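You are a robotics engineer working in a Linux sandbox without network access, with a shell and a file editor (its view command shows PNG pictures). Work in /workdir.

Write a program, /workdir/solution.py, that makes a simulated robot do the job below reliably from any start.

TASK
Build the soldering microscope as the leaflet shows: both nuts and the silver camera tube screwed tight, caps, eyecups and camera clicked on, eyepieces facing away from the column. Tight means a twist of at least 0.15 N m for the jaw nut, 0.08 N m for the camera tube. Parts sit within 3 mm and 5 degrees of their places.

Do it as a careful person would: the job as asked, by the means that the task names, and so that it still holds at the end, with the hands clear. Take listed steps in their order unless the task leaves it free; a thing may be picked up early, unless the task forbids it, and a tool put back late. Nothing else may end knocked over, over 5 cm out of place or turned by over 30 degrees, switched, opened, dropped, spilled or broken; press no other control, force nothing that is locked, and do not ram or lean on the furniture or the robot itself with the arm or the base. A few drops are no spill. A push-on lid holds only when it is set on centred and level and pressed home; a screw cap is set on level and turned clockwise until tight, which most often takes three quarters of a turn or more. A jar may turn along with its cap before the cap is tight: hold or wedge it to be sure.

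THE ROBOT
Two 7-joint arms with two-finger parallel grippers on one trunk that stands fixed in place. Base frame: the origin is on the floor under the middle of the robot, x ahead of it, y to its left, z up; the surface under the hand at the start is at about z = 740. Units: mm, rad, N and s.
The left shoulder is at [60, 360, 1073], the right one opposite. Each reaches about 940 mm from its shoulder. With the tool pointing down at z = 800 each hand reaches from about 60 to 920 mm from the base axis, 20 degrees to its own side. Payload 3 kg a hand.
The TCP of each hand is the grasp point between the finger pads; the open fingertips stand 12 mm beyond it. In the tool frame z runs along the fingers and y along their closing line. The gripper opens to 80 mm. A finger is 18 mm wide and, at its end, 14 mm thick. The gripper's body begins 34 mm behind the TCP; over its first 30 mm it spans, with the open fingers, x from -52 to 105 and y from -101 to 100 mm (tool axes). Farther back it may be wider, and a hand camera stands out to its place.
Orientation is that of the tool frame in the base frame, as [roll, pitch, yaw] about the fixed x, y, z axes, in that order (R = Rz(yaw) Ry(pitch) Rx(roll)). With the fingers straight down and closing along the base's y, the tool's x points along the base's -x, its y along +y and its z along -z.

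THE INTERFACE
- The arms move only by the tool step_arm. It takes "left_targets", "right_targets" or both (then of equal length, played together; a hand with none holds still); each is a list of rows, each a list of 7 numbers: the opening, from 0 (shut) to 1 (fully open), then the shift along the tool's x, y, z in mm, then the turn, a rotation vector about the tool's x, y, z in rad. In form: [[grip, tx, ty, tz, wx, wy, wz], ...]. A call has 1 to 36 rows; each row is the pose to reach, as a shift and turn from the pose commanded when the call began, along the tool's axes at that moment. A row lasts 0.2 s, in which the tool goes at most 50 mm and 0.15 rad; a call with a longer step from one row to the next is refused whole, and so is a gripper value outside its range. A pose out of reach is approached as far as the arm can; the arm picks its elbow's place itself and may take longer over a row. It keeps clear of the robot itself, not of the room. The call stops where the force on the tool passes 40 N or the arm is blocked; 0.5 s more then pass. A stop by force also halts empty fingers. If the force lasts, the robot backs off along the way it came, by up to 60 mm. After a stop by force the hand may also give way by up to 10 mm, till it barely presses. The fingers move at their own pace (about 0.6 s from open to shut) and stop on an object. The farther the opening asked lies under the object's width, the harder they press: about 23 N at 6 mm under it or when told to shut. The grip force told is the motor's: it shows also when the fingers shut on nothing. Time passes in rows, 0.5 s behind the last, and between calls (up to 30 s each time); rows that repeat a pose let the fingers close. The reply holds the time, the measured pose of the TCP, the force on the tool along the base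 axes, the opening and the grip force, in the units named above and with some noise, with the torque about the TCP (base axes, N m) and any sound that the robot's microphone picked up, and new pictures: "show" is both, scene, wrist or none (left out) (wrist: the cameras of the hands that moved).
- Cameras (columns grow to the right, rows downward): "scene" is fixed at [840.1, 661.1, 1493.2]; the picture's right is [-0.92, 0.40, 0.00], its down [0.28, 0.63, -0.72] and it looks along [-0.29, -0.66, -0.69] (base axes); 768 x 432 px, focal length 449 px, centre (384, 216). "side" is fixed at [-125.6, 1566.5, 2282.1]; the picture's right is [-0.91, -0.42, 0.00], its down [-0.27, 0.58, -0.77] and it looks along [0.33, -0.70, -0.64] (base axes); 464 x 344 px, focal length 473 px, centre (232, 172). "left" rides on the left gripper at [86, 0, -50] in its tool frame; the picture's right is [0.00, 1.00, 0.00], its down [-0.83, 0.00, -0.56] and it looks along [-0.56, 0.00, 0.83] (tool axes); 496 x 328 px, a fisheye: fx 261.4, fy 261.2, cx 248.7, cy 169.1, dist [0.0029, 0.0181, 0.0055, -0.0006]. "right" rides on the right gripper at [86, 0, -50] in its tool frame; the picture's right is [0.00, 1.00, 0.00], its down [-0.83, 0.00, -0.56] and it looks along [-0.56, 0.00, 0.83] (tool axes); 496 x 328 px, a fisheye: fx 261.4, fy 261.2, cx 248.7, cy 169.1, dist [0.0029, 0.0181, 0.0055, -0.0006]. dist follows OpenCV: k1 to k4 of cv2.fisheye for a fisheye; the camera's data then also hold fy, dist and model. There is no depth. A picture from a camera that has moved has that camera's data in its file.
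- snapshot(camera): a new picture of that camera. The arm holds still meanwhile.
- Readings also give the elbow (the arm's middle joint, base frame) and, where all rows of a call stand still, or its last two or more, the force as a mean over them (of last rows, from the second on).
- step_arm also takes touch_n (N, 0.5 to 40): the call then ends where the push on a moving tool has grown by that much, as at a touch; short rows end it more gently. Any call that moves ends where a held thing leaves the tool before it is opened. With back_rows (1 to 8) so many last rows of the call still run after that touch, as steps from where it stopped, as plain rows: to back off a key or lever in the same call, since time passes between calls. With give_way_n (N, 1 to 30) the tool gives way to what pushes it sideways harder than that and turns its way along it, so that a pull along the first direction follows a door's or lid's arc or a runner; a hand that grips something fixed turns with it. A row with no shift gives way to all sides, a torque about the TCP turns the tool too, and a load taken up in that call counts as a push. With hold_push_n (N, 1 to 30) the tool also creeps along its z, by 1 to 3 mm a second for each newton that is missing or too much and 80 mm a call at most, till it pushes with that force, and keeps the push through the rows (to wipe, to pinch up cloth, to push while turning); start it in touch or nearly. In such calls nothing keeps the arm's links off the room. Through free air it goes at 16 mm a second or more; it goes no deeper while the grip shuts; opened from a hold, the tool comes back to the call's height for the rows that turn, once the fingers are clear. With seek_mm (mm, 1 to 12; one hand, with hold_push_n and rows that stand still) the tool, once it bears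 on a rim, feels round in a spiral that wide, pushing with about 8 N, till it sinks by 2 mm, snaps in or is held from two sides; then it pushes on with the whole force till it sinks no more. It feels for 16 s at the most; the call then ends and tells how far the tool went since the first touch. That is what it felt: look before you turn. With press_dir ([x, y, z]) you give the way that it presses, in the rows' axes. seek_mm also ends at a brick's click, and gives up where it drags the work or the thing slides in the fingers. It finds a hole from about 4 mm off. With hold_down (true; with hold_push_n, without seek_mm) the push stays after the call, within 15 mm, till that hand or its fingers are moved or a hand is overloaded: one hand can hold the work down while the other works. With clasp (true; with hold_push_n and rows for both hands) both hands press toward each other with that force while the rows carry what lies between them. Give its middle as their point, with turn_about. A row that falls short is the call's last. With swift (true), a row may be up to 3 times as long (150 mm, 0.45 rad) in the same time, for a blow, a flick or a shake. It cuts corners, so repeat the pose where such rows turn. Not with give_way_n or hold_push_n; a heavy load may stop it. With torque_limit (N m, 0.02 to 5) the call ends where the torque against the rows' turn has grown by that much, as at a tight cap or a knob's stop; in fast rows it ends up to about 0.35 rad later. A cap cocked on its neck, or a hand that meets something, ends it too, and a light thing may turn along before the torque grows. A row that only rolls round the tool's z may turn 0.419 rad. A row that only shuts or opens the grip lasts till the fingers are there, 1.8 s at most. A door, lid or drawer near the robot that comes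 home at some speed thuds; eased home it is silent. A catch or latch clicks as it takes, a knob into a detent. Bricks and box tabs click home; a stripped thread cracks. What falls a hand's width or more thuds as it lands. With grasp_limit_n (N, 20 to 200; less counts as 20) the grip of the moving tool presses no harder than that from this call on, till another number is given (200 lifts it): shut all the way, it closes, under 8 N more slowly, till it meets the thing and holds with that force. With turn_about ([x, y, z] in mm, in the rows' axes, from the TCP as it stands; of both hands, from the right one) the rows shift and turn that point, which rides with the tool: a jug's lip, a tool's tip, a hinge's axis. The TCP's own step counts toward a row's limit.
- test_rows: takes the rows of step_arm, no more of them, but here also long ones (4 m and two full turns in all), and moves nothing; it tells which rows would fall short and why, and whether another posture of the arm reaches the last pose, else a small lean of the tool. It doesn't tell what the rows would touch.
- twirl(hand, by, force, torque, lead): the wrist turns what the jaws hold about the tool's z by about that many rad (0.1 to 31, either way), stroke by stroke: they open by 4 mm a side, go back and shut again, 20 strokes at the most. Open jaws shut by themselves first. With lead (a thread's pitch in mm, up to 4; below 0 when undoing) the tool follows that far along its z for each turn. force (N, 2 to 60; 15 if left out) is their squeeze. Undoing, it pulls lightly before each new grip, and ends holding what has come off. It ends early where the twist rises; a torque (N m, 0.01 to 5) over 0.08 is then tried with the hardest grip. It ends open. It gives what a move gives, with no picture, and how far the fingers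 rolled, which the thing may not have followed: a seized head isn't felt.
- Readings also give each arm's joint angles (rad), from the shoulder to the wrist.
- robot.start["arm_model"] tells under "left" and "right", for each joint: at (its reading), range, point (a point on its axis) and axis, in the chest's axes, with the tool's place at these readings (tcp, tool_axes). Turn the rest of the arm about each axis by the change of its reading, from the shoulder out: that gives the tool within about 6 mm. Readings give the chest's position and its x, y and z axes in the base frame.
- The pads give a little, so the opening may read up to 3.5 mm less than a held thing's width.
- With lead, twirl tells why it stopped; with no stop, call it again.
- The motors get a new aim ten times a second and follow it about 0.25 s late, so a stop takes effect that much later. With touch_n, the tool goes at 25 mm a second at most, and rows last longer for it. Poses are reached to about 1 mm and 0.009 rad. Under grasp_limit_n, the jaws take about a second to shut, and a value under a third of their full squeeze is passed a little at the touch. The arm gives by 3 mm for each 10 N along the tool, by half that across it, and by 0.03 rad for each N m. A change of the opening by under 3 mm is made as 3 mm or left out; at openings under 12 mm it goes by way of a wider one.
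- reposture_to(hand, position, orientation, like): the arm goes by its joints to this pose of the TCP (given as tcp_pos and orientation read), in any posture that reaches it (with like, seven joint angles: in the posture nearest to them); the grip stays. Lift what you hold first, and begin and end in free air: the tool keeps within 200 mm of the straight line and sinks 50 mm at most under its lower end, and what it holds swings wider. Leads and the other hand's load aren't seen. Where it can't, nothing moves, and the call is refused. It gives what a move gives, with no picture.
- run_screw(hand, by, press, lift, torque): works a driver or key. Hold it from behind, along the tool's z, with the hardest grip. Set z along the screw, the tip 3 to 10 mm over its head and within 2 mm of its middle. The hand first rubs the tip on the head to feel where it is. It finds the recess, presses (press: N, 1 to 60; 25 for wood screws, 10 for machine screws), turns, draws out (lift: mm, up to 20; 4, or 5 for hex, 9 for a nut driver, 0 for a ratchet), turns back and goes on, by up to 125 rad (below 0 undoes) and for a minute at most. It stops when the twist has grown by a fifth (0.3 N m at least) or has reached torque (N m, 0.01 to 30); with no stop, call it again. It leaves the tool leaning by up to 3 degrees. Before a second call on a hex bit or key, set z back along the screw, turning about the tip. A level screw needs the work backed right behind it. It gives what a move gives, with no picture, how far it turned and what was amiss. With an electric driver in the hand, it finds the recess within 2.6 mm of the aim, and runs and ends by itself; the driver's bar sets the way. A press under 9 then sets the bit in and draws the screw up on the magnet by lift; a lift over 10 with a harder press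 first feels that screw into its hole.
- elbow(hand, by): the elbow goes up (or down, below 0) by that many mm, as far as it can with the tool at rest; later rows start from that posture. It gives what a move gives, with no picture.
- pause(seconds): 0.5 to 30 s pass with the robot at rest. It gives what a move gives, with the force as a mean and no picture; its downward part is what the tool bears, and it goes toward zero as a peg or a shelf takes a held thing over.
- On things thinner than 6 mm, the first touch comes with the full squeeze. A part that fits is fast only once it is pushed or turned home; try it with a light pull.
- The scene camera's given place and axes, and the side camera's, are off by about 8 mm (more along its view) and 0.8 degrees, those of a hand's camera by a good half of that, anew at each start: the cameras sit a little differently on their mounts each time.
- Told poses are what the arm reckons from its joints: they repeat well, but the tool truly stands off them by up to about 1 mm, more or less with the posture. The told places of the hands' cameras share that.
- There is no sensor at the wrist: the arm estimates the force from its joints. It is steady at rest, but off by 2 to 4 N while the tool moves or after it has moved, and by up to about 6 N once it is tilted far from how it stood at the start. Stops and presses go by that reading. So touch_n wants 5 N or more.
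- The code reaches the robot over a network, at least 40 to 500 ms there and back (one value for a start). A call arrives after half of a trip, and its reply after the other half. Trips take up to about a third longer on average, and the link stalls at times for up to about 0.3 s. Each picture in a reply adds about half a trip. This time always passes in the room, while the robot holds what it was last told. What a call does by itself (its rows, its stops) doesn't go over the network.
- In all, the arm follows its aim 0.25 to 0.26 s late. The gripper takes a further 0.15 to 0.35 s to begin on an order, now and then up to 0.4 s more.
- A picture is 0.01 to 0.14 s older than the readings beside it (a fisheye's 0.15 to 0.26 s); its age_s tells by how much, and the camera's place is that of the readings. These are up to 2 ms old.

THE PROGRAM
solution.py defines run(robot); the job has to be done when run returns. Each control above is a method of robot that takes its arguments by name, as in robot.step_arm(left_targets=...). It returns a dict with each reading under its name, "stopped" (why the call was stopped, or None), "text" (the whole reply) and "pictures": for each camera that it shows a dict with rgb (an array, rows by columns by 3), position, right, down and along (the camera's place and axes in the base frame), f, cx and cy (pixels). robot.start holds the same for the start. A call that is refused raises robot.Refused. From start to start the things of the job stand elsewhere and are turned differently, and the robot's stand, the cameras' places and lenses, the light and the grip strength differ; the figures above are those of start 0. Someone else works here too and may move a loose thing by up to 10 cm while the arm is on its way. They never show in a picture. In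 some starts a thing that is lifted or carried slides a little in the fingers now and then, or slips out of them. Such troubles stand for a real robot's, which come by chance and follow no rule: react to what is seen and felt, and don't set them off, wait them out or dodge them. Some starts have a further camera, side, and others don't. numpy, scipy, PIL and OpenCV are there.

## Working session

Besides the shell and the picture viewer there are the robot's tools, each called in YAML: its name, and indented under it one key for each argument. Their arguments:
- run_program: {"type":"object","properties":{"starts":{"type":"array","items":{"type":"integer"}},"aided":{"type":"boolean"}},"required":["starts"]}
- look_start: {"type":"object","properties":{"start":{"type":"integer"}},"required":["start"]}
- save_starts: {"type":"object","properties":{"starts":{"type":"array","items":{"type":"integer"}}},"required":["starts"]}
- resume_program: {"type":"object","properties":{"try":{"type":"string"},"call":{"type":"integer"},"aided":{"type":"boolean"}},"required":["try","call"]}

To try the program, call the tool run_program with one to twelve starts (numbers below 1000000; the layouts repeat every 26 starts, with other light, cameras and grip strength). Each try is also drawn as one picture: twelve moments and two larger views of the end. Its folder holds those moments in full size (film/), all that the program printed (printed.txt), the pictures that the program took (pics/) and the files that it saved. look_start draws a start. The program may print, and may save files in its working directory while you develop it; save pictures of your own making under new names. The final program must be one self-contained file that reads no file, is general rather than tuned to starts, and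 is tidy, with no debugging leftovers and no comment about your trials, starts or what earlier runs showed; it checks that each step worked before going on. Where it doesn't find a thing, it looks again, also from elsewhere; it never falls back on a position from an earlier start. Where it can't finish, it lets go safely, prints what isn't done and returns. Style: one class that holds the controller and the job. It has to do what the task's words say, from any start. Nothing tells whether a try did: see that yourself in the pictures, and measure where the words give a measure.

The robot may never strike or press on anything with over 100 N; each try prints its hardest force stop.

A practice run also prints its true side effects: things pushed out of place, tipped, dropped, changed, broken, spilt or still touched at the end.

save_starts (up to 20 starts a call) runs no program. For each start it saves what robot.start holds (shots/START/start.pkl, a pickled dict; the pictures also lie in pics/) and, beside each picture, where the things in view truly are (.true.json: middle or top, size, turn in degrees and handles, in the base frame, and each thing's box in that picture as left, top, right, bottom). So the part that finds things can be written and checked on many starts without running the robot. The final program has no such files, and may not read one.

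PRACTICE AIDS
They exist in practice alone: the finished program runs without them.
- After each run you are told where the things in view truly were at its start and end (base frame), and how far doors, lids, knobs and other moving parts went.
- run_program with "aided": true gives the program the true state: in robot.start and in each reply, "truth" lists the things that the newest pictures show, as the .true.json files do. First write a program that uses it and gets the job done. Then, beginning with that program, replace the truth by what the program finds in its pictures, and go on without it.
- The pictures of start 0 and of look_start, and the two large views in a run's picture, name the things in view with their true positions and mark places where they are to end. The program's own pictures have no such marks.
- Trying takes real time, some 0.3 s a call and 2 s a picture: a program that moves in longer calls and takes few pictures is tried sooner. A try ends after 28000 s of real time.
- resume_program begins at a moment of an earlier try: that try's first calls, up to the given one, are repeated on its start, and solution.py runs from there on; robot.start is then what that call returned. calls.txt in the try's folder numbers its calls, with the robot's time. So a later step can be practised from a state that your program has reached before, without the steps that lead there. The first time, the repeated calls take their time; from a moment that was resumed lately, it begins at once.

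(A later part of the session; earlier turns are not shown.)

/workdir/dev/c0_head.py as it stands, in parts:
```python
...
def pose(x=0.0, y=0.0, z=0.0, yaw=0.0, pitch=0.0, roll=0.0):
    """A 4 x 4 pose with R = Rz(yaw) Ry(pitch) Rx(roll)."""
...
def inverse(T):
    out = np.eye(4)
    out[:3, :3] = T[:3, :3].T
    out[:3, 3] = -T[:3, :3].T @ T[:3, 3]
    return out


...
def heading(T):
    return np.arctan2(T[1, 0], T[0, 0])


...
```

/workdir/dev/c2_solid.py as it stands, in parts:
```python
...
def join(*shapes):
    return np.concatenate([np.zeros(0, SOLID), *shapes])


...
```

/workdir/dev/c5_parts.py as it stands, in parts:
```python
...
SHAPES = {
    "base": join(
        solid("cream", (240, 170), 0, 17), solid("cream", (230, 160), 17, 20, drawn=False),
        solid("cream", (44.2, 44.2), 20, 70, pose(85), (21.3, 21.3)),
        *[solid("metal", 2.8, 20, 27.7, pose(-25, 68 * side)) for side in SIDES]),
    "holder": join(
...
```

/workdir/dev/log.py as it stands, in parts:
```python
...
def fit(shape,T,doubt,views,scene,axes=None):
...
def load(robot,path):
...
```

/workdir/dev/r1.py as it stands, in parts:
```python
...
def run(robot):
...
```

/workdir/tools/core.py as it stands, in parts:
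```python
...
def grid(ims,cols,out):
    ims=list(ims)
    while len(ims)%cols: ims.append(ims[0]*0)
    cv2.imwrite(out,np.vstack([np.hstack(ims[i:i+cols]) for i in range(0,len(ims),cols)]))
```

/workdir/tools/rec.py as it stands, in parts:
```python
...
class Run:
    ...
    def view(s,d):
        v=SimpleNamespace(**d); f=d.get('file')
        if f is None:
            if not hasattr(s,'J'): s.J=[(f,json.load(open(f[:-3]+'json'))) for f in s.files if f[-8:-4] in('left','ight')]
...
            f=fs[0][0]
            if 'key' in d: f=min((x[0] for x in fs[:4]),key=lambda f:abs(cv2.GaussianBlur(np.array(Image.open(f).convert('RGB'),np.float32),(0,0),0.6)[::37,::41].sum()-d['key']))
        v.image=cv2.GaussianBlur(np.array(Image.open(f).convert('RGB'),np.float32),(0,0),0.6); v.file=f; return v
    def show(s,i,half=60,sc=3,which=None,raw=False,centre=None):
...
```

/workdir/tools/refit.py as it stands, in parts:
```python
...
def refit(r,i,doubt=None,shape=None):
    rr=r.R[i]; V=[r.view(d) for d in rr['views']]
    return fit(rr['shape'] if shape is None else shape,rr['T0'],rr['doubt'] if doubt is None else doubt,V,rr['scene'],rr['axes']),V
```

```bash
cd /workdir; cat dev/aid.py dev/log.py dev/r1.py tools/rec.py tools/refit.py tools/mock.py tools/dimfit.py tools/build.sh; cat /tmp/p1.py
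```

```text
# ---- practice only
import pickle,json,time,os
np.set_printoptions(precision=2,suppress=True,linewidth=170)
def truth_things(things):
    out=[]
    for t in things:
        x,y,z=t['centre']; a=t['yaw']*DEG; T=pose(x,y,740,a); n=t['name']
        m={'microscope base':[('base',pose(yaw=PI/2))],'board holder':[('holder',pose())],'phone circuit board':[('board',pose(z=12)),('tray',pose())],
           'holder jaw':[('jaw',pose(4.4,yaw=PI))],'square column':[('column',pose(z=5)),('block',pose())],'height sleeve':[('sleeve',pose())],
           'focus arm':[('arm',pose(yaw=PI/2)@pose(61.5))],'ring light':[('ring',pose())],'objective lens':[('lens',pose())],
           'microscope head':[('head',pose(yaw=PI/2)@pose(11.3,0,4)),('stand',pose(yaw=PI/2)@pose(11.3))],'eyepiece':[('eyepiece',pose())],'jaw nut':[('nut',pose())],'column cap':[('cap',pose())]}.get(n,[])
        out+=[SimpleNamespace(kind=k,T=T@o) for k,o in m]
    return out

# ---- practice only: logging and checkpoints
import traceback
REC=[]; NC=[0]; VERB=[True]
_call=MicroscopeBuilder.call
def _c(self,control,**o):
    try: r=_call(self,control,**o)
    finally: NC[0]+=1
    h=o.get('hand') or ('left' if 'left_targets' in o else 'right')
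    odd=r.get('stopped') or r.get('sound') or control in('twirl','pause') or 'hold_push_n' in o or 'torque_limit' in o
    if control!='snapshot':
        t=r['text']; extra=' | '.join(l for l in t.split('\n') if not l.startswith(('left_','right_','left joints','right joints','clock','chest','Picture','picture')) and l.strip())
        line=f"  #{NC[0]} {control[:5]} {h[0]} {[k for k in o if k not in('hand','left_targets','right_targets','position','orientation','like')]} p={np.array(r[h+'_tcp_pos'])} F={np.array(r[h+'_wrist_force'])} Tz={r[h+'_ft_torque'][2]} w={r[h+'_grip_width']} t={r['clock']} {extra.replace('; the commanded pose now lies on the row'+chr(39)+'s line, as far along as the tool got','').replace('the force on the tool changed by as much as was asked','touch')[:400]}"
        open('trace.txt','a').write(line+'\n')
        if odd and VERB[0]: print(line)
    return r
MicroscopeBuilder.call=_c
_look=MicroscopeBuilder.look
def _l(self,hand,goal=None):
    v=_look(self,hand,goal); v.n=NC[0]; v.key=float(v.image[::37,::41].sum()); return v
MicroscopeBuilder.look=_l
_fit=fit
def fit(shape,T,doubt,views,scene,axes=None):
    it=_fit(shape,T,doubt,views,scene,axes); who=sys._getframe(1).f_code.co_name; who=sys._getframe(2).f_code.co_name if who in('sight','<genexpr>') else who
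    if who!='find':
        kind=[k for k in SHAPES if SHAPES[k] is shape]; kind=kind[0] if kind else '+'.join(t.kind for t in sys._getframe(1).f_locals.get('things',[]))
        REC.append(dict(who=who,kind=kind,shape=shape,T0=T,T=it.T,doubt=doubt,axes=axes,scene=scene,support=it.support,call=NC[0],views=[{k:x for k,x in vars(v).items() if k not in('image','layers')} for v in views]))
        line=f"  [{len(REC)-1}] {who} {kind} sup {it.support:.2f} seen {it.seen:.0f} move {it.move*[1,1,1,57,57,57]} err {it.error[:3]}"
        open('trace.txt','a').write(line+'\n')
        if VERB[0]: print(line)
    return it
import sys
def save(b,name):
    pickle.dump(({k:v for k,v in vars(b).items() if k not in('robot','now','views')},NC[0]),open(f'ck_{name.replace(" ","_")}.pkl','wb')); print('== before',name,'call',NC[0],'clock',b.now['clock'])
def load(robot,path):
    b=MicroscopeBuilder.__new__(MicroscopeBuilder); d,NC[0]=pickle.load(open(path,'rb')); vars(b).update(d); b.robot=robot; b.chance=np.random.default_rng(0); b.now=dict(robot.start); return b
def finish():
    pickle.dump(REC,open('rec.pkl','wb')); print('cpu',round(time.process_time()))
def both(b,hand,tube,H,tag):
    V=b.look_round(hand,[tube,H],tube.T)
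    b.locate(H,V,[3,3,1,.02,.02,.05]); b.locate(tube,V,[3,3,3,.04,.04,1e-4]); b.locate(H,V,[1,1,1,.01,.01,.02])
    print(tag,'tube in head',to_twist(inverse(H.T@pose(19.1,0,96.1))@tube.T)[:3],(inverse(H.T)@tube.T)[:2,2]*57,'head yaw',heading(H.T)*57.3,H.T[:3,3],H.T[:2,2]*57)
def run(robot):
    b=load(robot,'/workdir/runs/015_start0/ck_tube2.pkl'); VERB[0]=False
    H=b.built['head']; tube=[t for t in b.things if t.kind=='tube'][0]; hand='right'; g=GRIPS['tube'][0]
    try:
        b.park('left'); st=b.stances(hand,g,[tube.T@S for S in symmetries('tube')],60*UP,b.scene(tube)); tube.T=st.T
        b.travel(hand,st.high,st.q); b.opening[hand]=40
        both(b,hand,tube,H,'start')
        base=H.T@pose(19.1,0,96.1); base=base@pose(yaw=heading(tube.T)-heading(base)); z=(inverse(base)@tube.T)[2,3]
        b.glide(hand,base@pose(z=z+20)@g.T@pose(yaw=-0.8)); b.glide(hand,base@pose(z=z)@g.T@pose(yaw=-0.8),step=5,rest=1); A=b.aim[hand].copy()
        for k in range(5):
            b.glide(hand,opening=15,rest=1); out=[]
            b.glide(hand,b.aim[hand]@pose(z=1.5))
            for j in range(4):
                r=b.call('step_arm',right_targets=[[15/80,0,0,0.05,0,0,0.2*(i+1)] for i in range(2)]); b.aim[hand]=b.aim[hand]@pose(z=0.05,yaw=0.4)
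                out.append(f"{r['right_tcp_pos'][2]} F{r['right_wrist_force'][2]} T{r['right_ft_torque'][2]} {[l for l in r['text'].split(chr(10)) if 'heard' in l] or ''}")
            print(k,out)
            b.glide(hand,opening=36,rest=1); b.glide(hand,A)
        b.glide(hand,A@pose(z=-60)); both(b,hand,tube,H,'end')
    except Exception: traceback.print_exc(file=sys.stdout)
    finish()
exec(open('/workdir/tools/sv.py').read())
from PIL import Image
class Run:
    def __init__(s,n):
        s.d=glob.glob(f'/workdir/runs/{n}*')[0]; s.R=pickle.load(open(s.d+'/rec.pkl','rb'))
        s.files=sorted(f for f in glob.glob(s.d+'/pics/*.png'))
    def view(s,d):
        v=SimpleNamespace(**d); f=d.get('file')
        if f is None:
            if not hasattr(s,'J'): s.J=[(f,json.load(open(f[:-3]+'json'))) for f in s.files if f[-8:-4] in('left','ight')]
            fs=sorted((x for x in s.J if v.hand in x[0]),key=lambda x:np.linalg.norm(np.array(x[1]['position'])-apply(v.tool,[86,0,-50]))+100*np.linalg.norm(np.array(x[1]['right'])-v.tool[:3,1]))
            f=fs[0][0]
            if 'key' in d: f=min((x[0] for x in fs[:4]),key=lambda f:abs(cv2.GaussianBlur(np.array(Image.open(f).convert('RGB'),np.float32),(0,0),0.6)[::37,::41].sum()-d['key']))
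        v.image=cv2.GaussianBlur(np.array(Image.open(f).convert('RGB'),np.float32),(0,0),0.6); v.file=f; return v
    def show(s,i,half=60,sc=3,which=None,raw=False,centre=None):
        r=s.R[i]; out=[]
        for k,d in enumerate(r['views']):
            if which is not None and k not in [w%len(r['views']) for w in which]: continue
            v=s.view(d); S=placed(r['shape'],r['T']); c=S['T'][:,:3,3].mean(0) if centre is None else apply(r['T'],centre)
            if raw: out.append(overlay(v,None,None,c,half,sc,label=f'{i} raw'))
            out.append(overlay(v,S,r['scene'],c,half,sc,label=f"{i} {r['who']} {r['kind']} {r['support']:.2f}"))
        return out
exec(open('/workdir/tools/rec.py').read())
def refit(r,i,doubt=None,shape=None):
    rr=r.R[i]; V=[r.view(d) for d in rr['views']]
    return fit(rr['shape'] if shape is None else shape,rr['T0'],rr['doubt'] if doubt is None else doubt,V,rr['scene'],rr['axes']),V
exec(open('/workdir/tools/sv.py').read())
exec(compile(''.join(open(f).read() for f in sorted(glob.glob('/workdir/dev/j[0-9]_*.py'))),'jobs','exec'))
def mock(s):
    d=pickle.load(open(SV[s],'rb')); b=MicroscopeBuilder(SimpleNamespace(start=d['start'],Refused=KeyError))
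    V,C,m,tr=load_survey(s); 
    f=f'/tmp/mock{s}.pkl'
    if os.path.exists(f):
        b.things,b.built,b.room,b.bounds,b.mount=pickle.load(open(f,'rb'))
    else:
        b.park=lambda h:None; b.overview=lambda h:[v for v in V if v.hand==h]
        def lf(h,*a):
            if not(C and C[0].hand==h): return []
            v=C.pop(0); v.T=v.tool@b.mount[h]; return [v]
        b.look_from=lf
        t0=time.time(); b.survey(); print('survey',s,round(time.time()-t0),[k for k in KIT if b.missing(k)])
        for t in b.things:
            ts=[u for u in tr if u.kind==t.kind]
            if ts:
                u=min(ts,key=lambda u:np.linalg.norm(u.T[:3,3]-t.T[:3,3])); e=np.linalg.norm(u.T[:2,3]-t.T[:2,3]); n=KIT[t.kind].turns if t.kind in KIT else 0
                a=wrap(heading(t.T)-heading(u.T),2*PI/n)/DEG if n else 0
                if e>2.5 or abs(a)>3: print('   off',t.kind,round(e,1),round(a))
        pickle.dump((b.things,b.built,b.room,b.bounds,b.mount),open(f,'wb'))
    for h in HANDS: b.now[h+'_joint angles']=b.posture(h,parking_pose(b.arms[h]),BENCH)[1]
    return b
def from_ck(path,s=0):
    b=MicroscopeBuilder.__new__(MicroscopeBuilder); d,_=pickle.load(open(path,'rb')); vars(b).update(d); b.now={}; b.chance=np.random.default_rng(0)
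    for h in HANDS: park_mock(b,h)
    return b
def park_mock(b,h):
    T=parking_pose(b.arms[h]); b.now[h+'_joint angles']=b.arms[h].at; b.now[h+'_joint angles']=b.posture(h,T,BENCH)[1]; b.now[h+'_grip_width']=50
    b.now[h+'_tcp_pos']=T[:3,3]; b.now[h+'_orientation']=Rotation.from_matrix(T[:3,:3]).as_euler('xyz')
def dimfit(make,p0,sig,groups,widths=(2,1.2,0.8,0.8),posesig=(2,2,1,.02,.02,.03)):
    """groups: list of [T, views, scene(,posesig)]; fits dims p (dict) and one pose per group"""
    keys=list(sig); p=dict(p0); nk=len(keys)
    def pts(m,e):
        k=e.source[:,3].astype(int); sc=m['half'][k].copy(); b=e.source[:,4]>0; sc[b,:2]=m['bore'][k][b]
        return np.einsum('nij,nj->ni',m['T'][k,:3,:3],e.source[:,:3]*sc)+m['T'][k,:3,3]
    nv=sum(len(g[1]) for g in groups); n=nk+6*len(groups)+3*nv
    pri=np.r_[[sig[k] for k in keys],np.concatenate([g[3] if len(g)>3 else posesig for g in groups]),np.full(3*nv,0.3)]; x=np.zeros(n); T0=[g[0] for g in groups]
    for w in widths:
        obs=[]; j=0
        for gi,g in enumerate(groups):
            for v in g[1]:
                v2=SimpleNamespace(**vars(v)); v2.T=shifted(v.T,x[nk+6*len(groups)+3*j:][:3]); v2.off=x[nk+6*len(groups)+3*j:][:3].copy()
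                e=visible_edges(v2,placed(make(p),g[0]),g[2],2.5)
                if len(e.points)>4: find_edges(v2,e,int(2*w+1)); obs.append((gi,j,v2,e))
                j+=1
        for it in range(3):
            A=np.diag(pri**-2.); b=-x/pri**2; m=make(p); ms=[make({**p,k:p[k]+0.01}) for k in keys]; tot=seen=0
            for gi,j,v,e in obs:
                T=groups[gi][0]; at=nk+6*len(groups)+3*j; own=pts(m,e); P=apply(T,own)-(x[at:at+3]-v.off); miss,wt=match_edges(v,e,P,w); sl=edge_slopes(v,e,P)
                J=np.zeros((len(P),n)); J[:,:nk]=np.stack([dot((pts(q,e)-own)@T[:3,:3].T,sl)*100 for q in ms],1); J[:,nk+6*gi:][:,:6]=twist_slopes(T,P,sl); J[:,at:at+3]=-sl
                A+=J.T@(J*wt[:,None])/w**2; b+=J.T@(wt*miss)/w**2; tot+=wt.sum(); seen+=e.trust.sum()
            C=np.linalg.inv(A); x+=C@b
            for i,k in enumerate(keys): p[k]=p0[k]+x[i]
            for gi,g in enumerate(groups): g[0]=T0[gi]@from_twist(x[nk+6*gi:][:6])
    print('support',round(tot/seen,3),' '.join(f'{k}={p[k]:.2f}({np.sqrt(C[i,i]):.2f})' for i,k in enumerate(keys)))
    return p
#!/bin/bash
# build.sh [extra files]: concatenates the pieces into solution.py
cd /workdir; cat dev/c[0-8]_*.py dev/j[0-9]_*.py "$@" > solution.py; python -m py_compile solution.py && wc -l solution.py
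exec(open('/workdir/tools/mock.py').read())
for s in map(int,sys.argv[1:]):
    b=mock(s); t0=time.time(); out=[]
    for st in STEPS:
        goal=b.built[st.support].T@st.seat
        if st.kind=='head': goal=goal@pose(yaw=heading(b.built['base'].T)-heading(goal))
        goals=[goal@S for S in symmetries(st.kind)]
        things=[t for t in b.things if t.kind==st.kind and not t.built]
        if not things: out.append(st.kind+":MISSING"); b.built[st.name]=b.add(st.kind,goal); b.built[st.name].built=True; continue
        p=b.plan(things,goals,goal[:3,2]*(st.lead+50))
        if p is None: out.append(f'{st.kind}:NONE'); t=things[0]; t.T=goal
        else:
            t=p.thing; t.T=p.put.T
            if p.cost>2.5 or p.grip.tilt: out.append(f'{st.kind}:{p.hand[0]}{p.grip.tilt/DEG:.0f},{p.take.cost:.1f}+{p.put.cost:.1f}')
        t.built=True; b.built[st.name]=t
    print(s,round(time.time()-t0),' '.join(out),flush=True)
```

```bash
cd /workdir; cat tools/sv.py tools/core.py; cat runs/017_start0/trace.txt | cut -c1-220; cat runs/017_start0/printed.txt | cut -c1-300
```

```text
exec(open('/workdir/tools/core.py').read()); exec(open('/workdir/dev/aid.py').read())
SV={int(f.split('start')[1].split('/')[0]):f for f in sorted(glob.glob('/workdir/runs/*/survey.pkl'))}
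def load_survey(s):
    d=pickle.load(open(SV[s],'rb')); st=d['start']; mount={}
    for h in HANDS: mount[h]=inverse(pose(*st[h+'_tcp_pos'],*st[h+'_orientation'][::-1]))@camera_pose(st['pictures'][h])
    views=[]
    for h,p,tool,w in d['raw']:
        v=make_view(p,tool@mount[h],h,placed(hand_solids(w),tool)); v.tool=tool; views.append(v)
    truth=truth_things(json.load(open(f'/workdir/shots/{s%26}/pics/000_scene.true.json'))['things'])
    return views[:d['n']],views[d['n']:],mount,truth
def gam(im,g=None):
    g=g or np.percentile(im,97); return (255*np.clip(im[...,::-1]/g,0,1)**0.8).astype(np.uint8)
import glob,pickle,json,sys,time,os
for f in sorted(glob.glob('/workdir/dev/c[0-8]_*.py')): exec(compile(open(f).read(),f,'exec'))
np.set_printoptions(precision=2,suppress=True,linewidth=170)
def overlay(view,solids,others,centre,half,s,edges=None,gain=1.0,all_=False,label=''):
    u=project(view,np.array(centre,float))
    M=np.array([[s,0,s*(half-u[0])],[0,s,s*(half-u[1])]])
    o=cv2.warpAffine(view.image[...,::-1],M,(int(2*half*s),)*2,flags=cv2.INTER_CUBIC)
    o=(255*np.clip(o*gain/np.percentile(view.image,97),0,1)**0.8).astype(np.uint8).copy()
    if solids is not None and len(solids):
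        eye=view.T[:3,3]
        if all_:
            P,_,_=edge_points(solids,eye,1.5); k=cast(join(solids,others,view.blockers),eye,unit(P-eye))[0]>np.linalg.norm(P-eye,axis=1)-1; uv=project(view,P[k])
        else: uv=visible_edges(view,solids,others).pixels
        for p in uv: cv2.circle(o,tuple(np.round(((p-u+half)*s)*16).astype(int).tolist()),10,(0,255,0),-1,cv2.LINE_AA,4)
    o=cv2.rotate(o,cv2.ROTATE_180)
    cv2.putText(o,label,(2,14),cv2.FONT_HERSHEY_SIMPLEX,0.5,(0,255,255),1)
    return o
def grid(ims,cols,out):
    ims=list(ims)
    while len(ims)%cols: ims.append(ims[0]*0)
    cv2.imwrite(out,np.vstack([np.hstack(ims[i:i+cols]) for i in range(0,len(ims),cols)]))
  #393 repos l [] p=[ 329.9  410.2 1299.4] F=[ 1.5 -0.2  0. ] Tz=0.03 w=36.9 t=968.1 
  #394 repos r [] p=[ 571.4  -29.1 1075.9] F=[ 0.7 -2.  -0.3] Tz=-0.07 w=60.0 t=971.1 
  #395 step_ r ['show'] p=[ 571.5  -29.1 1076.3] F=[ 1.1 -1.2 -0.5] Tz=-0.19 w=39.9 t=972.8 
  #396 step_ r ['show'] p=[ 592.    50.  1077.1] F=[ 0.9 -1.3 -1.9] Tz=-0.04 w=39.9 t=975.3 
  #397 step_ r ['show'] p=[ 651.9  -44.2 1079.1] F=[ 0.8  0.4 -0.4] Tz=-0.12 w=39.9 t=977.4 
  #398 step_ r [] p=[ 571.5  -29.3 1076. ] F=[ 0.4 -0.8  0.2] Tz=0.05 w=39.9 t=979.0 
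  [0] locate head sup 0.15 seen 349 move [-0.66 -1.37 -2.26 -0.38  0.73  0.16] err [0.59 0.72 0.53]
  [1] locate tube sup 0.13 seen 258 move [-0.8  -0.1  -2.35  0.15  3.55  0.  ] err [0.42 0.55 0.44]
  [2] locate head sup 0.16 seen 342 move [ 0.08 -0.22 -2.49 -0.08  0.5   0.71] err [0.49 0.52 0.5 ]
  #399 step_ r [] p=[ 570.7  -29.2 1036.1] F=[ 1.2 -1.5 -0.3] Tz=0.05 w=39.9 t=981.9 
  #400 step_ r [] p=[ 571.1  -29.4 1016.1] F=[ 1.2 -1.   1.9] Tz=-0.03 w=39.9 t=983.8 
  #401 step_ r [] p=[ 571.2  -29.5 1016.2] F=[ 2.  -0.9  1.8] Tz=-0.01 w=26.4 t=985.4 
  #402 step_ r [] p=[ 571.2  -29.4 1016. ] F=[ 0.9 -1.4  5.9] Tz=-0.03 w=26.4 t=986.4 
  #403 step_ r [] p=[ 571.4  -29.3 1016. ] F=[ 0.9 -0.4  6.5] Tz=-0.06 w=26.4 t=987.7 
  #404 step_ r [] p=[ 571.2  -29.6 1015.9] F=[ 2.2 -1.5  3.8] Tz=-0.07 w=26.1 t=989.0 
  #405 step_ r [] p=[ 571.1  -29.7 1015.8] F=[-0.3 -1.3  3.9] Tz=-0.01 w=26.1 t=990.2 
  #406 step_ r [] p=[ 570.8  -29.4 1015.7] F=[ 1.1 -1.3  4.3] Tz=-0.07 w=26.1 t=991.5 
  #407 step_ r [] p=[ 570.9  -29.5 1015.7] F=[ 1.   0.  -0.2] Tz=-0.04 w=36.3 t=993.6 
  #408 step_ r [] p=[ 571.   -29.3 1015.7] F=[ 0.7 -0.4 -0.3] Tz=0.04 w=36.3 t=997.2 
  #409 step_ r [] p=[ 571.4  -29.  1015.5] F=[ 0.9 -0.3  0.3] Tz=0.06 w=26.4 t=998.8 
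  #410 step_ r [] p=[ 571.4  -28.9 1015.4] F=[ 0.2 -0.2  2.6] Tz=0.06 w=26.4 t=999.9 
  #411 step_ r [] p=[ 571.4  -29.3 1015.3] F=[ 2.1 -1.   1.6] Tz=-0.12 w=26.4 t=1001.1 
  #412 step_ r [] p=[ 571.4  -29.8 1015.4] F=[ 1.1 -0.3  2.7] Tz=-0.12 w=26.4 t=1002.2 
  #413 step_ r [] p=[ 571.4  -29.9 1015.3] F=[ 1.7 -0.6  2.5] Tz=0.0 w=26.4 t=1003.6 
  #414 step_ r [] p=[ 571.7  -29.6 1015.3] F=[ 0.2 -2.3  2.3] Tz=-0.05 w=26.4 t=1004.9 
  #415 step_ r [] p=[ 571.5  -29.7 1014. ] F=[ 0.2 -0.5 -0.4] Tz=-0.07 w=36.3 t=1006.5 
  #416 step_ r [] p=[ 571.6  -29.6 1016.1] F=[ 0.5 -0.4 -0.9] Tz=0.01 w=36.3 t=1010.2 
  #417 step_ r [] p=[ 571.6  -29.6 1016. ] F=[ 0.9 -0.2 -0.8] Tz=0.01 w=26.4 t=1011.9 
  #418 step_ r [] p=[ 571.5  -29.4 1015.9] F=[ 0.  -0.5  2.7] Tz=0.0 w=26.4 t=1012.9 
  #419 step_ r [] p=[ 571.4  -29.2 1015.8] F=[ 1.2 -1.5  2.1] Tz=0.0 w=26.4 t=1014.3 
  #420 step_ r [] p=[ 571.3  -29.4 1015.7] F=[-0.8 -1.2  2.4] Tz=0.02 w=26.4 t=1015.6 
  #421 step_ r [] p=[ 571.7  -29.7 1015.7] F=[-1.1 -0.6  2.9] Tz=-0.07 w=26.4 t=1016.8 
  #422 step_ r [] p=[ 571.5  -29.7 1015.6] F=[ 0.  -1.3  3.9] Tz=-0.05 w=26.4 t=1018.0 
  #423 step_ r [] p=[ 571.5  -29.7 1015.6] F=[ 1.1 -0.6 -0.5] Tz=-0.07 w=36.3 t=1020.1 
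  #424 step_ r [] p=[ 572.   -29.3 1015. ] F=[ 1.4 -0.9 -1.4] Tz=-0.07 w=36.3 t=1023.8 
  #425 step_ r [] p=[ 571.7  -29.3 1015.2] F=[ 2.1 -0.9 -1.1] Tz=-0.03 w=26.4 t=1025.4 
  #426 step_ r [] p=[ 571.7  -29.2 1015.1] F=[ 1.4 -1.   1.1] Tz=-0.04 w=26.4 t=1026.4 
  #427 step_ r [] p=[ 571.7  -29.5 1015. ] F=[ 1.2 -0.9  2. ] Tz=-0.05 w=26.4 t=1027.7 
  #428 step_ r [] p=[ 571.7  -29.7 1014.9] F=[1.1 1.4 2.5] Tz=0.0 w=26.4 t=1029.0 
  #429 step_ r [] p=[ 571.5  -29.9 1014.5] F=[ 1.5 -0.7  2.8] Tz=0.0 w=26.4 t=1030.2 
  #430 step_ r [] p=[ 571.6  -30.  1014.5] F=[ 0.4 -0.7  1.9] Tz=-0.06 w=26.4 t=1031.5 
  #431 step_ r [] p=[ 571.8  -29.  1013.1] F=[ 0.1 -0.7  0.8] Tz=0.09 w=36.3 t=1033.1 
  #432 step_ r [] p=[ 571.9  -29.4 1015.9] F=[ 0.9  0.5 -0.6] Tz=-0.06 w=36.3 t=1036.7 
  #433 step_ r [] p=[ 571.6  -29.6 1015.6] F=[1.8 0.7 0.1] Tz=-0.1 w=26.4 t=1038.4 
  #434 step_ r [] p=[ 571.6  -29.6 1015.6] F=[1.  0.6 2.4] Tz=-0.1 w=26.4 t=1039.4 
  #435 step_ r [] p=[ 571.5  -29.6 1015.4] F=[ 0.5 -1.1  3.5] Tz=0.06 w=26.4 t=1040.7 
  #436 step_ r [] p=[ 571.5  -29.6 1015.1] F=[ 0.4 -1.   3.2] Tz=0.02 w=26.4 t=1041.9 
  #437 step_ r [] p=[ 571.3  -29.6 1015. ] F=[ 0.5 -0.2  4.7] Tz=-0.11 w=26.4 t=1043.1 
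  #438 step_ r [] p=[ 571.6  -29.5 1014.9] F=[ 0.2 -1.8  4.4] Tz=-0.04 w=26.4 t=1044.4 
  #439 step_ r [] p=[ 571.5  -29.5 1014.9] F=[ 1.4 -1.  -0.9] Tz=-0.03 w=36.3 t=1046.2 
  #440 step_ r [] p=[ 571.1  -29.1 1014.8] F=[ 1.2  0.2 -0.3] Tz=0.0 w=36.3 t=1050.0 
  #441 step_ r [] p=[ 569.5  -30.2 1074.7] F=[ 2.1 -1.  -1.8] Tz=-0.04 w=36.3 t=1051.2 
  #442 step_ r ['show'] p=[ 569.3  -30.1 1075.1] F=[ 2.4 -1.2 -2. ] Tz=-0.08 w=36.3 t=1052.6 
  #443 step_ r ['show'] p=[ 561.2   33.5 1075.3] F=[-0.1 -1.  -0.6] Tz=-0.14 w=36.3 t=1054.9 
  #444 step_ r ['show'] p=[ 600.2   25.1 1076.6] F=[ 0.6 -0.7 -0.9] Tz=0.03 w=36.3 t=1056.7 
  #445 step_ r [] p=[ 569.1  -30.6 1075. ] F=[ 0.7 -0.6  0.3] Tz=-0.14 w=36.3 t=1058.2 
  [3] locate head sup 0.15 seen 394 move [ 1.24 -0.69 -4.14 -0.55 -0.05  0.17] err [0.77 0.67 0.41]
  [4] locate tube sup 0.21 seen 230 move [ 0.57 -0.97 -3.42 -0.61  0.74  0.  ] err [0.98 0.93 0.6 ]
  [5] locate head sup 0.16 seen 393 move [ 0.71 -0.01 -4.24 -0.21  0.15  0.09] err [0.56 0.54 0.4 ]
start tube in head [-0.   0.  -0.3] [ 0. -0.] head yaw 3.045979833554683 [557.07 -29.65 892.46] [-2.16 -0.25]
0 ['1016.0 F6.5 T-0.06 ', '1015.9 F3.8 T-0.07 ', '1015.8 F3.9 T-0.01 ', '1015.7 F4.3 T-0.07 ']
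1 ['1015.3 F1.6 T-0.12 ', '1015.4 F2.7 T-0.12 ', '1015.3 F2.5 T0.0 ', '1015.3 F2.3 T-0.05 ']
2 ['1015.8 F2.1 T0.0 ', '1015.7 F2.4 T0.02 ', '1015.7 F2.9 T-0.07 ', '1015.6 F3.9 T-0.05 ']
3 ['1015.0 F2.0 T-0.05 ', '1014.9 F2.5 T0.0 ', '1014.5 F2.8 T0.0 ', '1014.5 F1.9 T-0.06 ']
4 ['1015.4 F3.5 T0.06 ', '1015.1 F3.2 T0.02 ', '1015.0 F4.7 T-0.11 ', '1014.9 F4.4 T-0.04 ']
end tube in head [-0.   0.  -0.3] [ 0. -0.] head yaw 3.045979833554683 [557.07 -29.65 892.46] [-2.16 -0.25]
cpu 3
```

```bash
cd /workdir; cat runs/015_start0/trace.txt | cut -c1-260; ls runs/003_start0 runs/003_start0/pics | head -40
```

```text
  #367 repos r [] p=[ 329.6 -370.4 1299.8] F=[ 2.  -1.2 -0.6] Tz=0.08 w=60.0 t=914.9 
  #368 repos l [] p=[ 574.6   70.1 1139.5] F=[ 2.3 -0.9 -1.3] Tz=0.0 w=37.5 t=918.3 
  #369 repos l [] p=[ 384.8 -329.1  900.5] F=[ 1.1  0.3 -0.1] Tz=0.07 w=37.5 t=921.4 
  #370 repos l [] p=[ 384.3 -329.9  823.5] F=[2.3 0.  0. ] Tz=0.0 w=37.5 t=923.4 
  #371 step_ l ['show'] p=[ 384.3 -329.9  823.3] F=[ 2.3 -0.1  0.2] Tz=0.0 w=37.5 t=924.8 
  [0] locate tube sup 0.54 seen 78 move [ 1.82  0.36 -0.12 -0.    0.    1.73] err [0.43 0.48 0.54]
  #372 step_ l ['show'] p=[ 385.  -328.1  778.3] F=[ 0.9 -1.3 -1.2] Tz=0.01 w=37.5 t=926.6 
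  [1] locate tube sup 0.52 seen 179 move [ 0.17  0.08  0.27 -0.    0.    0.35] err [0.33 0.36 0.37]
  #373 step_ l ['touch_n'] p=[ 385.1 -328.4  753.5] F=[ 2.3 -0.6  0.8] Tz=0.03 w=37.5 t=928.8 
  #374 step_ l [] p=[ 385.1 -328.3  753.5] F=[ 2.2 -0.5  0.9] Tz=0.03 w=25.8 t=930.6 
  #375 step_ l [] p=[ 385.  -328.5  763.4] F=[ 2.8 -0.8 -1.7] Tz=-0.04 w=25.8 t=932.1 
  #376 step_ l ['show'] p=[ 385.2 -328.8  823.4] F=[ 0.7 -0.3 -0.3] Tz=0.05 w=25.8 t=933.8 
  [2] gauge tube sup 0.58 seen 108 move [-0.01 -0.1  -0.01  0.   -0.16  0.  ] err [0.18 0.24 0.17]
  [3] gauge tube sup 0.58 seen 109 move [-0.05 -0.1  -0.05 -0.   -0.26  0.01] err [0.42 0.24 0.37]
  #377 repos l [] p=[ 474.1   23.5 1248.4] F=[ 1.9 -2.3 -1.1] Tz=-0.08 w=25.8 t=937.3 
  #378 repos l [] p=[ 571.4  -28.6 1062.7] F=[ 2.8 -3.2 -1.6] Tz=-0.46 w=25.8 t=941.5 
  #379 step_ l ['show'] p=[ 571.   -28.1 1062.5] F=[ 2.4 -4.1 -1.6] Tz=-0.46 w=25.8 t=943.0 
  #380 step_ l ['show'] p=[ 535.7   23.5 1061.9] F=[ 4.  -4.8 -1.9] Tz=-0.63 w=25.8 t=945.1 
  #381 step_ l ['show'] p=[ 588.5  -36.9 1063. ] F=[ 1.5 -2.8 -1.9] Tz=-0.34 w=25.8 t=947.2 
  #382 step_ l [] p=[ 570.9  -28.8 1062.8] F=[ 3.7 -3.3 -2.6] Tz=-0.53 w=25.8 t=948.4 
  [4] gauge tube sup 0.51 seen 363 move [ 0.02 -0.04 -0.05  0.    0.18  0.01] err [0.16 0.21 0.16]
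  [5] gauge tube sup 0.52 seen 357 move [ 0.11 -0.05 -0.17 -0.    0.18  0.02] err [0.29 0.21 0.27]
  [6] locate_work head sup 0.36 seen 169 move [ 0.22 -0.24  0.49 -0.3  -0.22 -0.15] err [0.39 0.36 0.46]
  [7] locate head sup 0.37 seen 167 move [ 0.15 -0.03 -0.02 -0.07 -0.1  -0.04] err [0.3  0.29 0.25]
  #383 step_ l ['show'] p=[ 571.5  -28.2 1025.9] F=[ 3.4 -3.5 -2.6] Tz=-0.65 w=25.8 t=950.3 
  [8] gauge tube sup 0.39 seen 123 move [-0.01 -0.01 -0.03  0.   -0.12 -0.04] err [0.18 0.24 0.18]
  [9] gauge tube sup 0.39 seen 119 move [-0.06 -0.01 -0.28  0.   -0.87 -0.02] err [0.48 0.24 0.5 ]
  #384 step_ l [] p=[ 571.8  -28.  1016.8] F=[ 2.9 -4.1 -1.8] Tz=-0.6 w=25.8 t=952.2 
  #385 step_ l ['touch_n'] p=[ 571.7  -28.6 1015. ] F=[ 2.9 -3.8 -0.1] Tz=-0.64 w=25.8 t=954.1 stopped in row 5 (left hand): touch
  #386 step_ l [] p=[ 571.6  -28.7 1015. ] F=[ 2.7 -3.9 -1.2] Tz=-0.64 w=36.9 t=955.7 
  #387 step_ l [] p=[ 571.5  -28.8 1029.9] F=[ 3.1 -3.8 -2.3] Tz=-0.52 w=36.9 t=957.0 
  #388 step_ l [] p=[ 570.9  -28.1 1058.8] F=[ 3.2 -4.3 -1.9] Tz=-0.66 w=36.9 t=958.0 
  #389 step_ l ['show'] p=[ 570.6  -28.3 1059.1] F=[ 2.7 -3.8 -1.6] Tz=-0.6 w=36.9 t=959.4 
  #390 step_ l ['show'] p=[ 549.    49.7 1058.3] F=[ 2.2 -4.2 -1.3] Tz=-0.43 w=36.9 t=961.5 
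  #391 step_ l ['show'] p=[ 601.4  -11.2 1060.6] F=[ 3.  -4.1 -1.1] Tz=-0.45 w=36.9 t=963.5 
  #392 step_ l [] p=[ 570.2  -27.5 1059.7] F=[ 2.1 -3.8 -1.3] Tz=-0.62 w=36.9 t=964.8 
  [10] locate_work head sup 0.38 seen 368 move [-0.61  0.15 -1.34 -0.36 -0.75  0.27] err [0.38 0.31 0.44]
  [11] locate tube sup 0.12 seen 142 move [ 0.72 -0.48 -3.56  0.22  0.12 -0.  ] err [0.71 0.55 0.87]
  #393 repos l [] p=[ 330.   410.6 1300. ] F=[ 1.9 -1.2 -0.5] Tz=-0.05 w=36.9 t=969.2 
  #394 repos r [] p=[ 571.5  -29.  1085.8] F=[ 0.7 -1.6 -0.8] Tz=-0.05 w=60.0 t=972.0 
  #395 step_ r ['show'] p=[ 571.6  -29.4 1086. ] F=[ 0.7 -1.6 -0.7] Tz=-0.04 w=36.9 t=973.7 
  [12] locate tube sup 0.30 seen 103 move [ 2.35  1.7   0.49 -0.   -0.   -0.  ] err [0.55 0.42 0.59]
  #396 step_ r ['show'] p=[ 573.8  -27.5 1041.4] F=[ 1.7 -1.4  0. ] Tz=-0.03 w=36.9 t=975.6 
  [13] locate tube sup 0.26 seen 241 move [-0.67 -0.5   1.65 -0.    0.   -0.  ] err [0.43 0.34 0.42]
  #397 step_ r ['touch_n'] p=[ 573.7  -27.3 1016.6] F=[ 0.2 -0.2  0.7] Tz=0.05 w=36.9 t=977.6 
  #398 step_ r [] p=[ 573.8  -27.3 1016.8] F=[ 0.7 -0.1  0.9] Tz=0.04 w=26.1 t=979.5 
  #399 step_ r [] p=[ 573.9  -27.4 1027.1] F=[ 2.2 -0.5 -1.8] Tz=-0.12 w=26.1 t=980.9 
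  #400 step_ r ['show'] p=[ 573.6  -27.8 1086.3] F=[ 0.4 -1.1 -2.5] Tz=0.0 w=26.1 t=982.5 
  [14] gauge tube sup 0.22 seen 124 move [-0.03  0.17  0.01 -0.05 -0.66 -0.  ] err [0.18 0.25 0.18]
  [15] gauge tube sup 0.58 seen 121 move [ 1.84  0.23 -3.2   0.02  1.34  0.  ] err [0.42 0.24 0.37]
  #401 repos r [] p=[ 569.7  -29.6 1068.6] F=[ 0.8 -0.6 -0.5] Tz=0.0 w=26.1 t=983.8 
  #402 step_ r ['show'] p=[ 569.7  -29.6 1068.6] F=[ 0.8 -0.5 -0.5] Tz=0.0 w=26.1 t=985.2 
  #403 step_ r ['show'] p=[ 630.8  -13.8 1070.8] F=[ 0.4 -0.8 -1.6] Tz=-0.08 w=26.1 t=987.4 
  #404 step_ r ['show'] p=[ 609.    20.4 1069.8] F=[ 1.7 -1.7 -1. ] Tz=-0.07 w=26.1 t=989.0 
  #405 step_ r [] p=[ 569.2  -30.2 1068.2] F=[ 1.2  0.7 -1.8] Tz=0.01 w=26.1 t=990.5 
  [16] gauge tube sup 0.61 seen 358 move [ 0.02  0.1  -0.02  0.01  0.03  0.  ] err [0.16 0.21 0.16]
  [17] gauge tube sup 0.61 seen 359 move [ 0.11  0.1  -0.09  0.    0.    0.  ] err [0.29 0.21 0.27]
  [18] locate_work head sup 0.05 seen 297 move [-0.36  0.91 -0.7  -0.21 -0.13 -0.21] err [0.39 0.45 0.73]
  [19] locate head sup 0.04 seen 300 move [-0.29  0.33 -0.1  -0.01  0.03 -0.13] err [0.29 0.33 0.29]
  #406 step_ r ['show'] p=[ 572.5  -28.7 1027.8] F=[ 1.4 -1.1 -1.2] Tz=0.01 w=26.1 t=992.8 
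  [20] gauge tube sup 0.45 seen 133 move [ 0.02  0.03 -0.01 -0.07  0.03  0.  ] err [0.18 0.24 0.17]
  [21] gauge tube sup 0.46 seen 132 move [ 0.18  0.03 -0.1  -0.09  0.03  0.  ] err [0.46 0.24 0.38]
  #407 step_ r [] p=[ 572.8  -28.6 1018.7] F=[ 0.8 -1.5  0.5] Tz=0.06 w=26.1 t=994.7 
  #408 step_ r ['touch_n'] p=[ 573.3  -28.2 1016.8] F=[ 0.9 -1.2 -0.1] Tz=-0.03 w=26.1 t=996.8 stopped in row 6 (right hand): touch
  #409 twirl r ['by', 'force', 'torque', 'lead'] p=[ 570.   -29.4 1016.3] F=[ 0.5 -1.  -0.5] Tz=-0.09 w=41.4 t=1026.2 fingers rolled: 6.004 | strokes: 4
  #410 twirl r ['by', 'force', 'torque', 'lead'] p=[ 569.3  -29.2 1016.5] F=[ 1.1 -0.1 -0.9] Tz=-0.14 w=41.4 t=1056.1 fingers rolled: 6.004 | strokes: 4
  #411 twirl r ['by', 'force', 'torque', 'lead'] p=[ 568.2  -29.6 1017.5] F=[ 0.9 -0.8 -0.5] Tz=-0.08 w=41.4 t=1085.2 fingers rolled: 6.004 | strokes: 4
  #412 step_ r [] p=[ 568.2  -29.6 1017.4] F=[ 0.8 -0.7 -0.7] Tz=-0.09 w=36.3 t=1086.9 
  #413 step_ r [] p=[ 567.2  -29.6 1032.7] F=[ 0.  -0.6 -3. ] Tz=-0.06 w=36.3 t=1088.1 
  #414 step_ r [] p=[ 566.2  -29.8 1061.8] F=[ 0.5 -0.1 -1.6] Tz=-0.08 w=36.3 t=1089.2 
  #415 step_ r ['show'] p=[ 566.3  -30.1 1062.1] F=[ 0.6 -0.3 -1.7] Tz=-0.07 w=36.3 t=1090.6 
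  #416 step_ r ['show'] p=[ 629.9   21.1 1064.7] F=[ 0.5 -0.9 -1.4] Tz=0.04 w=36.3 t=1092.8 
  #417 step_ r ['show'] p=[ 555.2   32.3 1062.4] F=[ 1.3 -1.   0.3] Tz=-0.01 w=36.3 t=1094.7 
  #418 step_ r [] p=[ 565.9  -29.5 1062.3] F=[ 1.5  1.1 -0.8] Tz=-0.07 w=36.3 t=1096.0 
  [22] locate_work head sup 0.01 seen 273 move [-0.32 -0.4  -0.05 -0.05 -0.07  0.13] err [0.65 0.53 0.79]
  [23] locate tube sup 0.02 seen 141 move [-0.74  0.58 -1.17 -0.2  -0.3  -0.  ] err [0.76 0.72 1.81]
runs/003_start0:
calls.txt
film
film.png
pics
printed.txt
solution.py

runs/003_start0/pics:
000_left.json
000_left.png
000_right.json
000_right.png
000_scene.json
000_scene.png
000_side.json
000_side.png
001_right.json
001_right.png
002_right.json
002_right.png
004_right.json
004_right.png
005_right.json
005_right.png
006_right.json
006_right.png
008_right.json
008_right.png
009_right.json
009_right.png
010_right.json
010_right.png
012_right.json
012_right.png
013_right.json
013_right.png
014_right.json
014_right.png
016_right.json
```

```bash
cd /workdir; export OMP_NUM_THREADS=1 OPENBLAS_NUM_THREADS=1; cat > /tmp/a.py <<'E'
exec(open('/workdir/tools/refit.py').read())
r=Run('015'); r2=Run('017')
ims=r.show(18,half=110,sc=2)+r2.show(0,half=110,sc=2)
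grid(ims,3,'/tmp/o.png')
E
python /tmp/a.py
```

```text
(no output)
```

View /tmp/o.png

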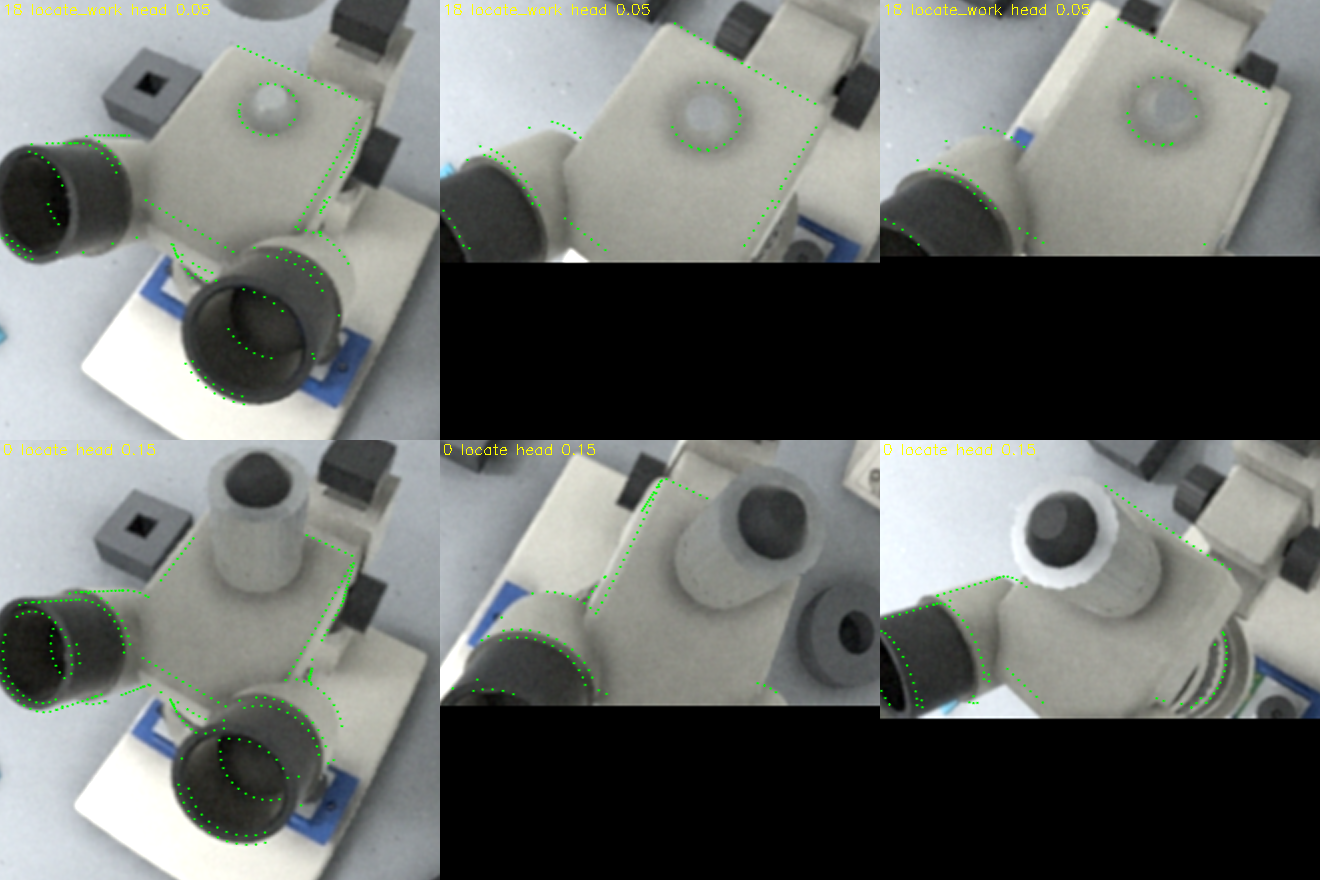

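```bash
cd /workdir; export OMP_NUM_THREADS=1 OPENBLAS_NUM_THREADS=1; cat > /tmp/a.py <<'E'
exec(open('/workdir/tools/refit.py').read())
r=Run('015'); r2=Run('017')
ck=pickle.load(open('/workdir/runs/014_start0/ck_tube.pkl','rb'))[0]; H0=ck['built']['head'].T
def pr(T): return f"{T[:3,3]} tilt {T[:2,2]*57.3} yaw {heading(T)*57.3:.2f}"
print('ck',pr(H0))
for run,i in((r,6),(r,10),(r,18),(r,22),(r2,0),(r2,3)):
    rr=run.R[i]; V=[run.view(d) for d in rr['views']]
    Hs=rr['shape']['T'][0]@inverse(SHAPES['head']['T'][0])
    print(i,'start',pr(Hs))
    for T in (Hs,H0):
      for d in ([1.5,1.5,.8,.008,.008,.01],[3,3,3,.02,.02,.05]):
        it=fit(SHAPES['head'],T,d,V,rr['scene'],T@pose(0,0,96))
        print('    ',pr(it.T),round(it.support,2),round(it.seen))
E
python /tmp/a.py
```

```text
ck [555.08 -30.41 893.77] tilt [-1.03  0.37] yaw 2.95
6 start [555.08 -30.41 893.77] tilt [-1.03  0.37] yaw 2.95
     [555.96 -30.31 894.13] tilt [-1.36  0.29] yaw 2.74 0.4 173
     [555.63 -33.77 892.59] tilt [-0.71  1.87] yaw 1.88 0.42 164
     [555.96 -30.31 894.13] tilt [-1.36  0.29] yaw 2.74 0.4 173
     [555.63 -33.77 892.59] tilt [-0.71  1.87] yaw 1.88 0.42 164
10 start [556.29 -29.94 894.07] tilt [-1.5   0.26] yaw 2.77
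     [556.59 -30.05 893.26] tilt [-2.03 -0.24] yaw 3.07 0.41 375
     [556.92 -29.97 893.03] tilt [-2.3  -0.46] yaw 3.01 0.42 373
     [556.02 -30.3  893.6 ] tilt [-1.62  0.09] yaw 3.34 0.44 369
     [556.58 -30.17 893.71] tilt [-1.95 -0.02] yaw 3.36 0.44 365
18 start [557.07 -29.65 892.46] tilt [-2.17 -0.25] yaw 3.05
     [556.16 -30.95 891.92] tilt [-2.15 -0.11] yaw 3.68 0.24 406
     [556.   -31.04 891.88] tilt [-2.05 -0.02] yaw 3.81 0.24 405
     [554.34 -31.06 893.39] tilt [-1.08  0.05] yaw 3.71 0.3 637
     [554.51 -30.51 893.22] tilt [-1.17 -0.17] yaw 3.81 0.3 628
22 start [557.07 -29.65 892.46] tilt [-2.17 -0.25] yaw 3.05
     [555.17 -30.27 892.23] tilt [-2.46 -0.23] yaw 5.11 0.25 432
     [553.78 -32.18 891.8 ] tilt [-1.64  1.58] yaw 6.64 0.31 435
     [553.47 -29.85 893.13] tilt [-1.26 -0.28] yaw 5.53 0.34 739
     [553.4  -29.83 893.07] tilt [-1.25 -0.25] yaw 5.69 0.35 736
0 start [557.07 -29.65 892.46] tilt [-2.17 -0.25] yaw 3.05
     [556.37 -30.08 892.16] tilt [-1.84 -0.29] yaw 3.40 0.25 343
     [556.   -30.2  892.08] tilt [-1.58 -0.28] yaw 3.54 0.26 338
     [555.91 -30.35 894.16] tilt [-1.49  0.16] yaw 3.30 0.3 565
     [556.5  -30.07 894.42] tilt [-1.81  0.02] yaw 3.36 0.3 568
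3 start [557.07 -29.65 892.46] tilt [-2.17 -0.25] yaw 3.05
     [556.45 -30.26 891.97] tilt [-1.97  0.21] yaw 3.67 0.27 392
     [555.55 -32.58 892.01] tilt [-1.54  1.66] yaw 4.02 0.29 400
     [555.09 -29.89 893.34] tilt [-1.2  -0.21] yaw 3.07 0.39 661
     [555.11 -29.74 893.27] tilt [-1.22 -0.29] yaw 3.05 0.39 660
```

```bash
cd /workdir; cat > /tmp/a.py <<'E'
exec(open('/workdir/tools/refit.py').read())
for f in sorted(glob.glob('/workdir/runs/*/ck_*.pkl')):
    ck=pickle.load(open(f,'rb'))[0]
    print(f[14:],' '.join(f"{k}:{abs(t.T[:3,:3].T@t.T[:3,:3]-np.eye(3)).max():.0e}" for k,t in list(ck['built'].items())[-3:]))
E
python /tmp/a.py
```

```text
010_start0/ck_board.pkl base:2e-15 holder:9e-15
010_start0/ck_column.pkl second jaw:1e-14 first nut:2e-10 second nut:2e-09
010_start0/ck_first_jaw.pkl base:2e-15 holder:8e-14 board:6e-15
010_start0/ck_first_nut.pkl board:6e-15 first jaw:5e-15 second jaw:1e-14
010_start0/ck_holder.pkl base:2e-16
010_start0/ck_second_jaw.pkl holder:8e-13 board:6e-15 first jaw:5e-15
010_start0/ck_second_nut.pkl first jaw:5e-15 second jaw:1e-14 first nut:2e-10
011_start0/ck_column.pkl second jaw:1e-14 first nut:2e-10 second nut:2e-09
011_start0/ck_first_nut.pkl board:6e-15 first jaw:5e-15 second jaw:1e-14
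011_start0/ck_second_nut.pkl first jaw:5e-15 second jaw:1e-14 first nut:2e-10
013_start0/ck_arm.pkl second nut:2e-09 column:1e-13 sleeve:1e-14
013_start0/ck_cap.pkl column:1e-13 sleeve:1e-14 arm:1e-14
013_start0/ck_column.pkl second jaw:1e-14 first nut:2e-10 second nut:2e-09
013_start0/ck_head.pkl cap:1e-15 ring:1e-13 lens:9e-15
013_start0/ck_lens.pkl arm:1e-13 cap:1e-15 ring:1e-14
013_start0/ck_ring.pkl sleeve:1e-14 arm:1e-14 cap:1e-15
013_start0/ck_sleeve.pkl first nut:2e-10 second nut:2e-09 column:1e-14
013_start0/ck_tube.pkl ring:1e-13 lens:8e-14 head:1e-14
014_start0/ck_cap.pkl column:1e-13 sleeve:1e-14 arm:1e-14
014_start0/ck_head.pkl cap:1e-07 ring:8e-08 lens:3e-07
014_start0/ck_lens.pkl arm:6e-10 cap:5e-10 ring:1e-09
014_start0/ck_ring.pkl sleeve:8e-12 arm:8e-12 cap:3e-11
014_start0/ck_tube.pkl ring:2e-05 lens:2e-05 head:1e-04
015_start0/ck_camera.pkl lens:4e-03 head:9e-03 tube:2e-02
015_start0/ck_tube2.pkl ring:4e-03 lens:4e-03 head:9e-03
```

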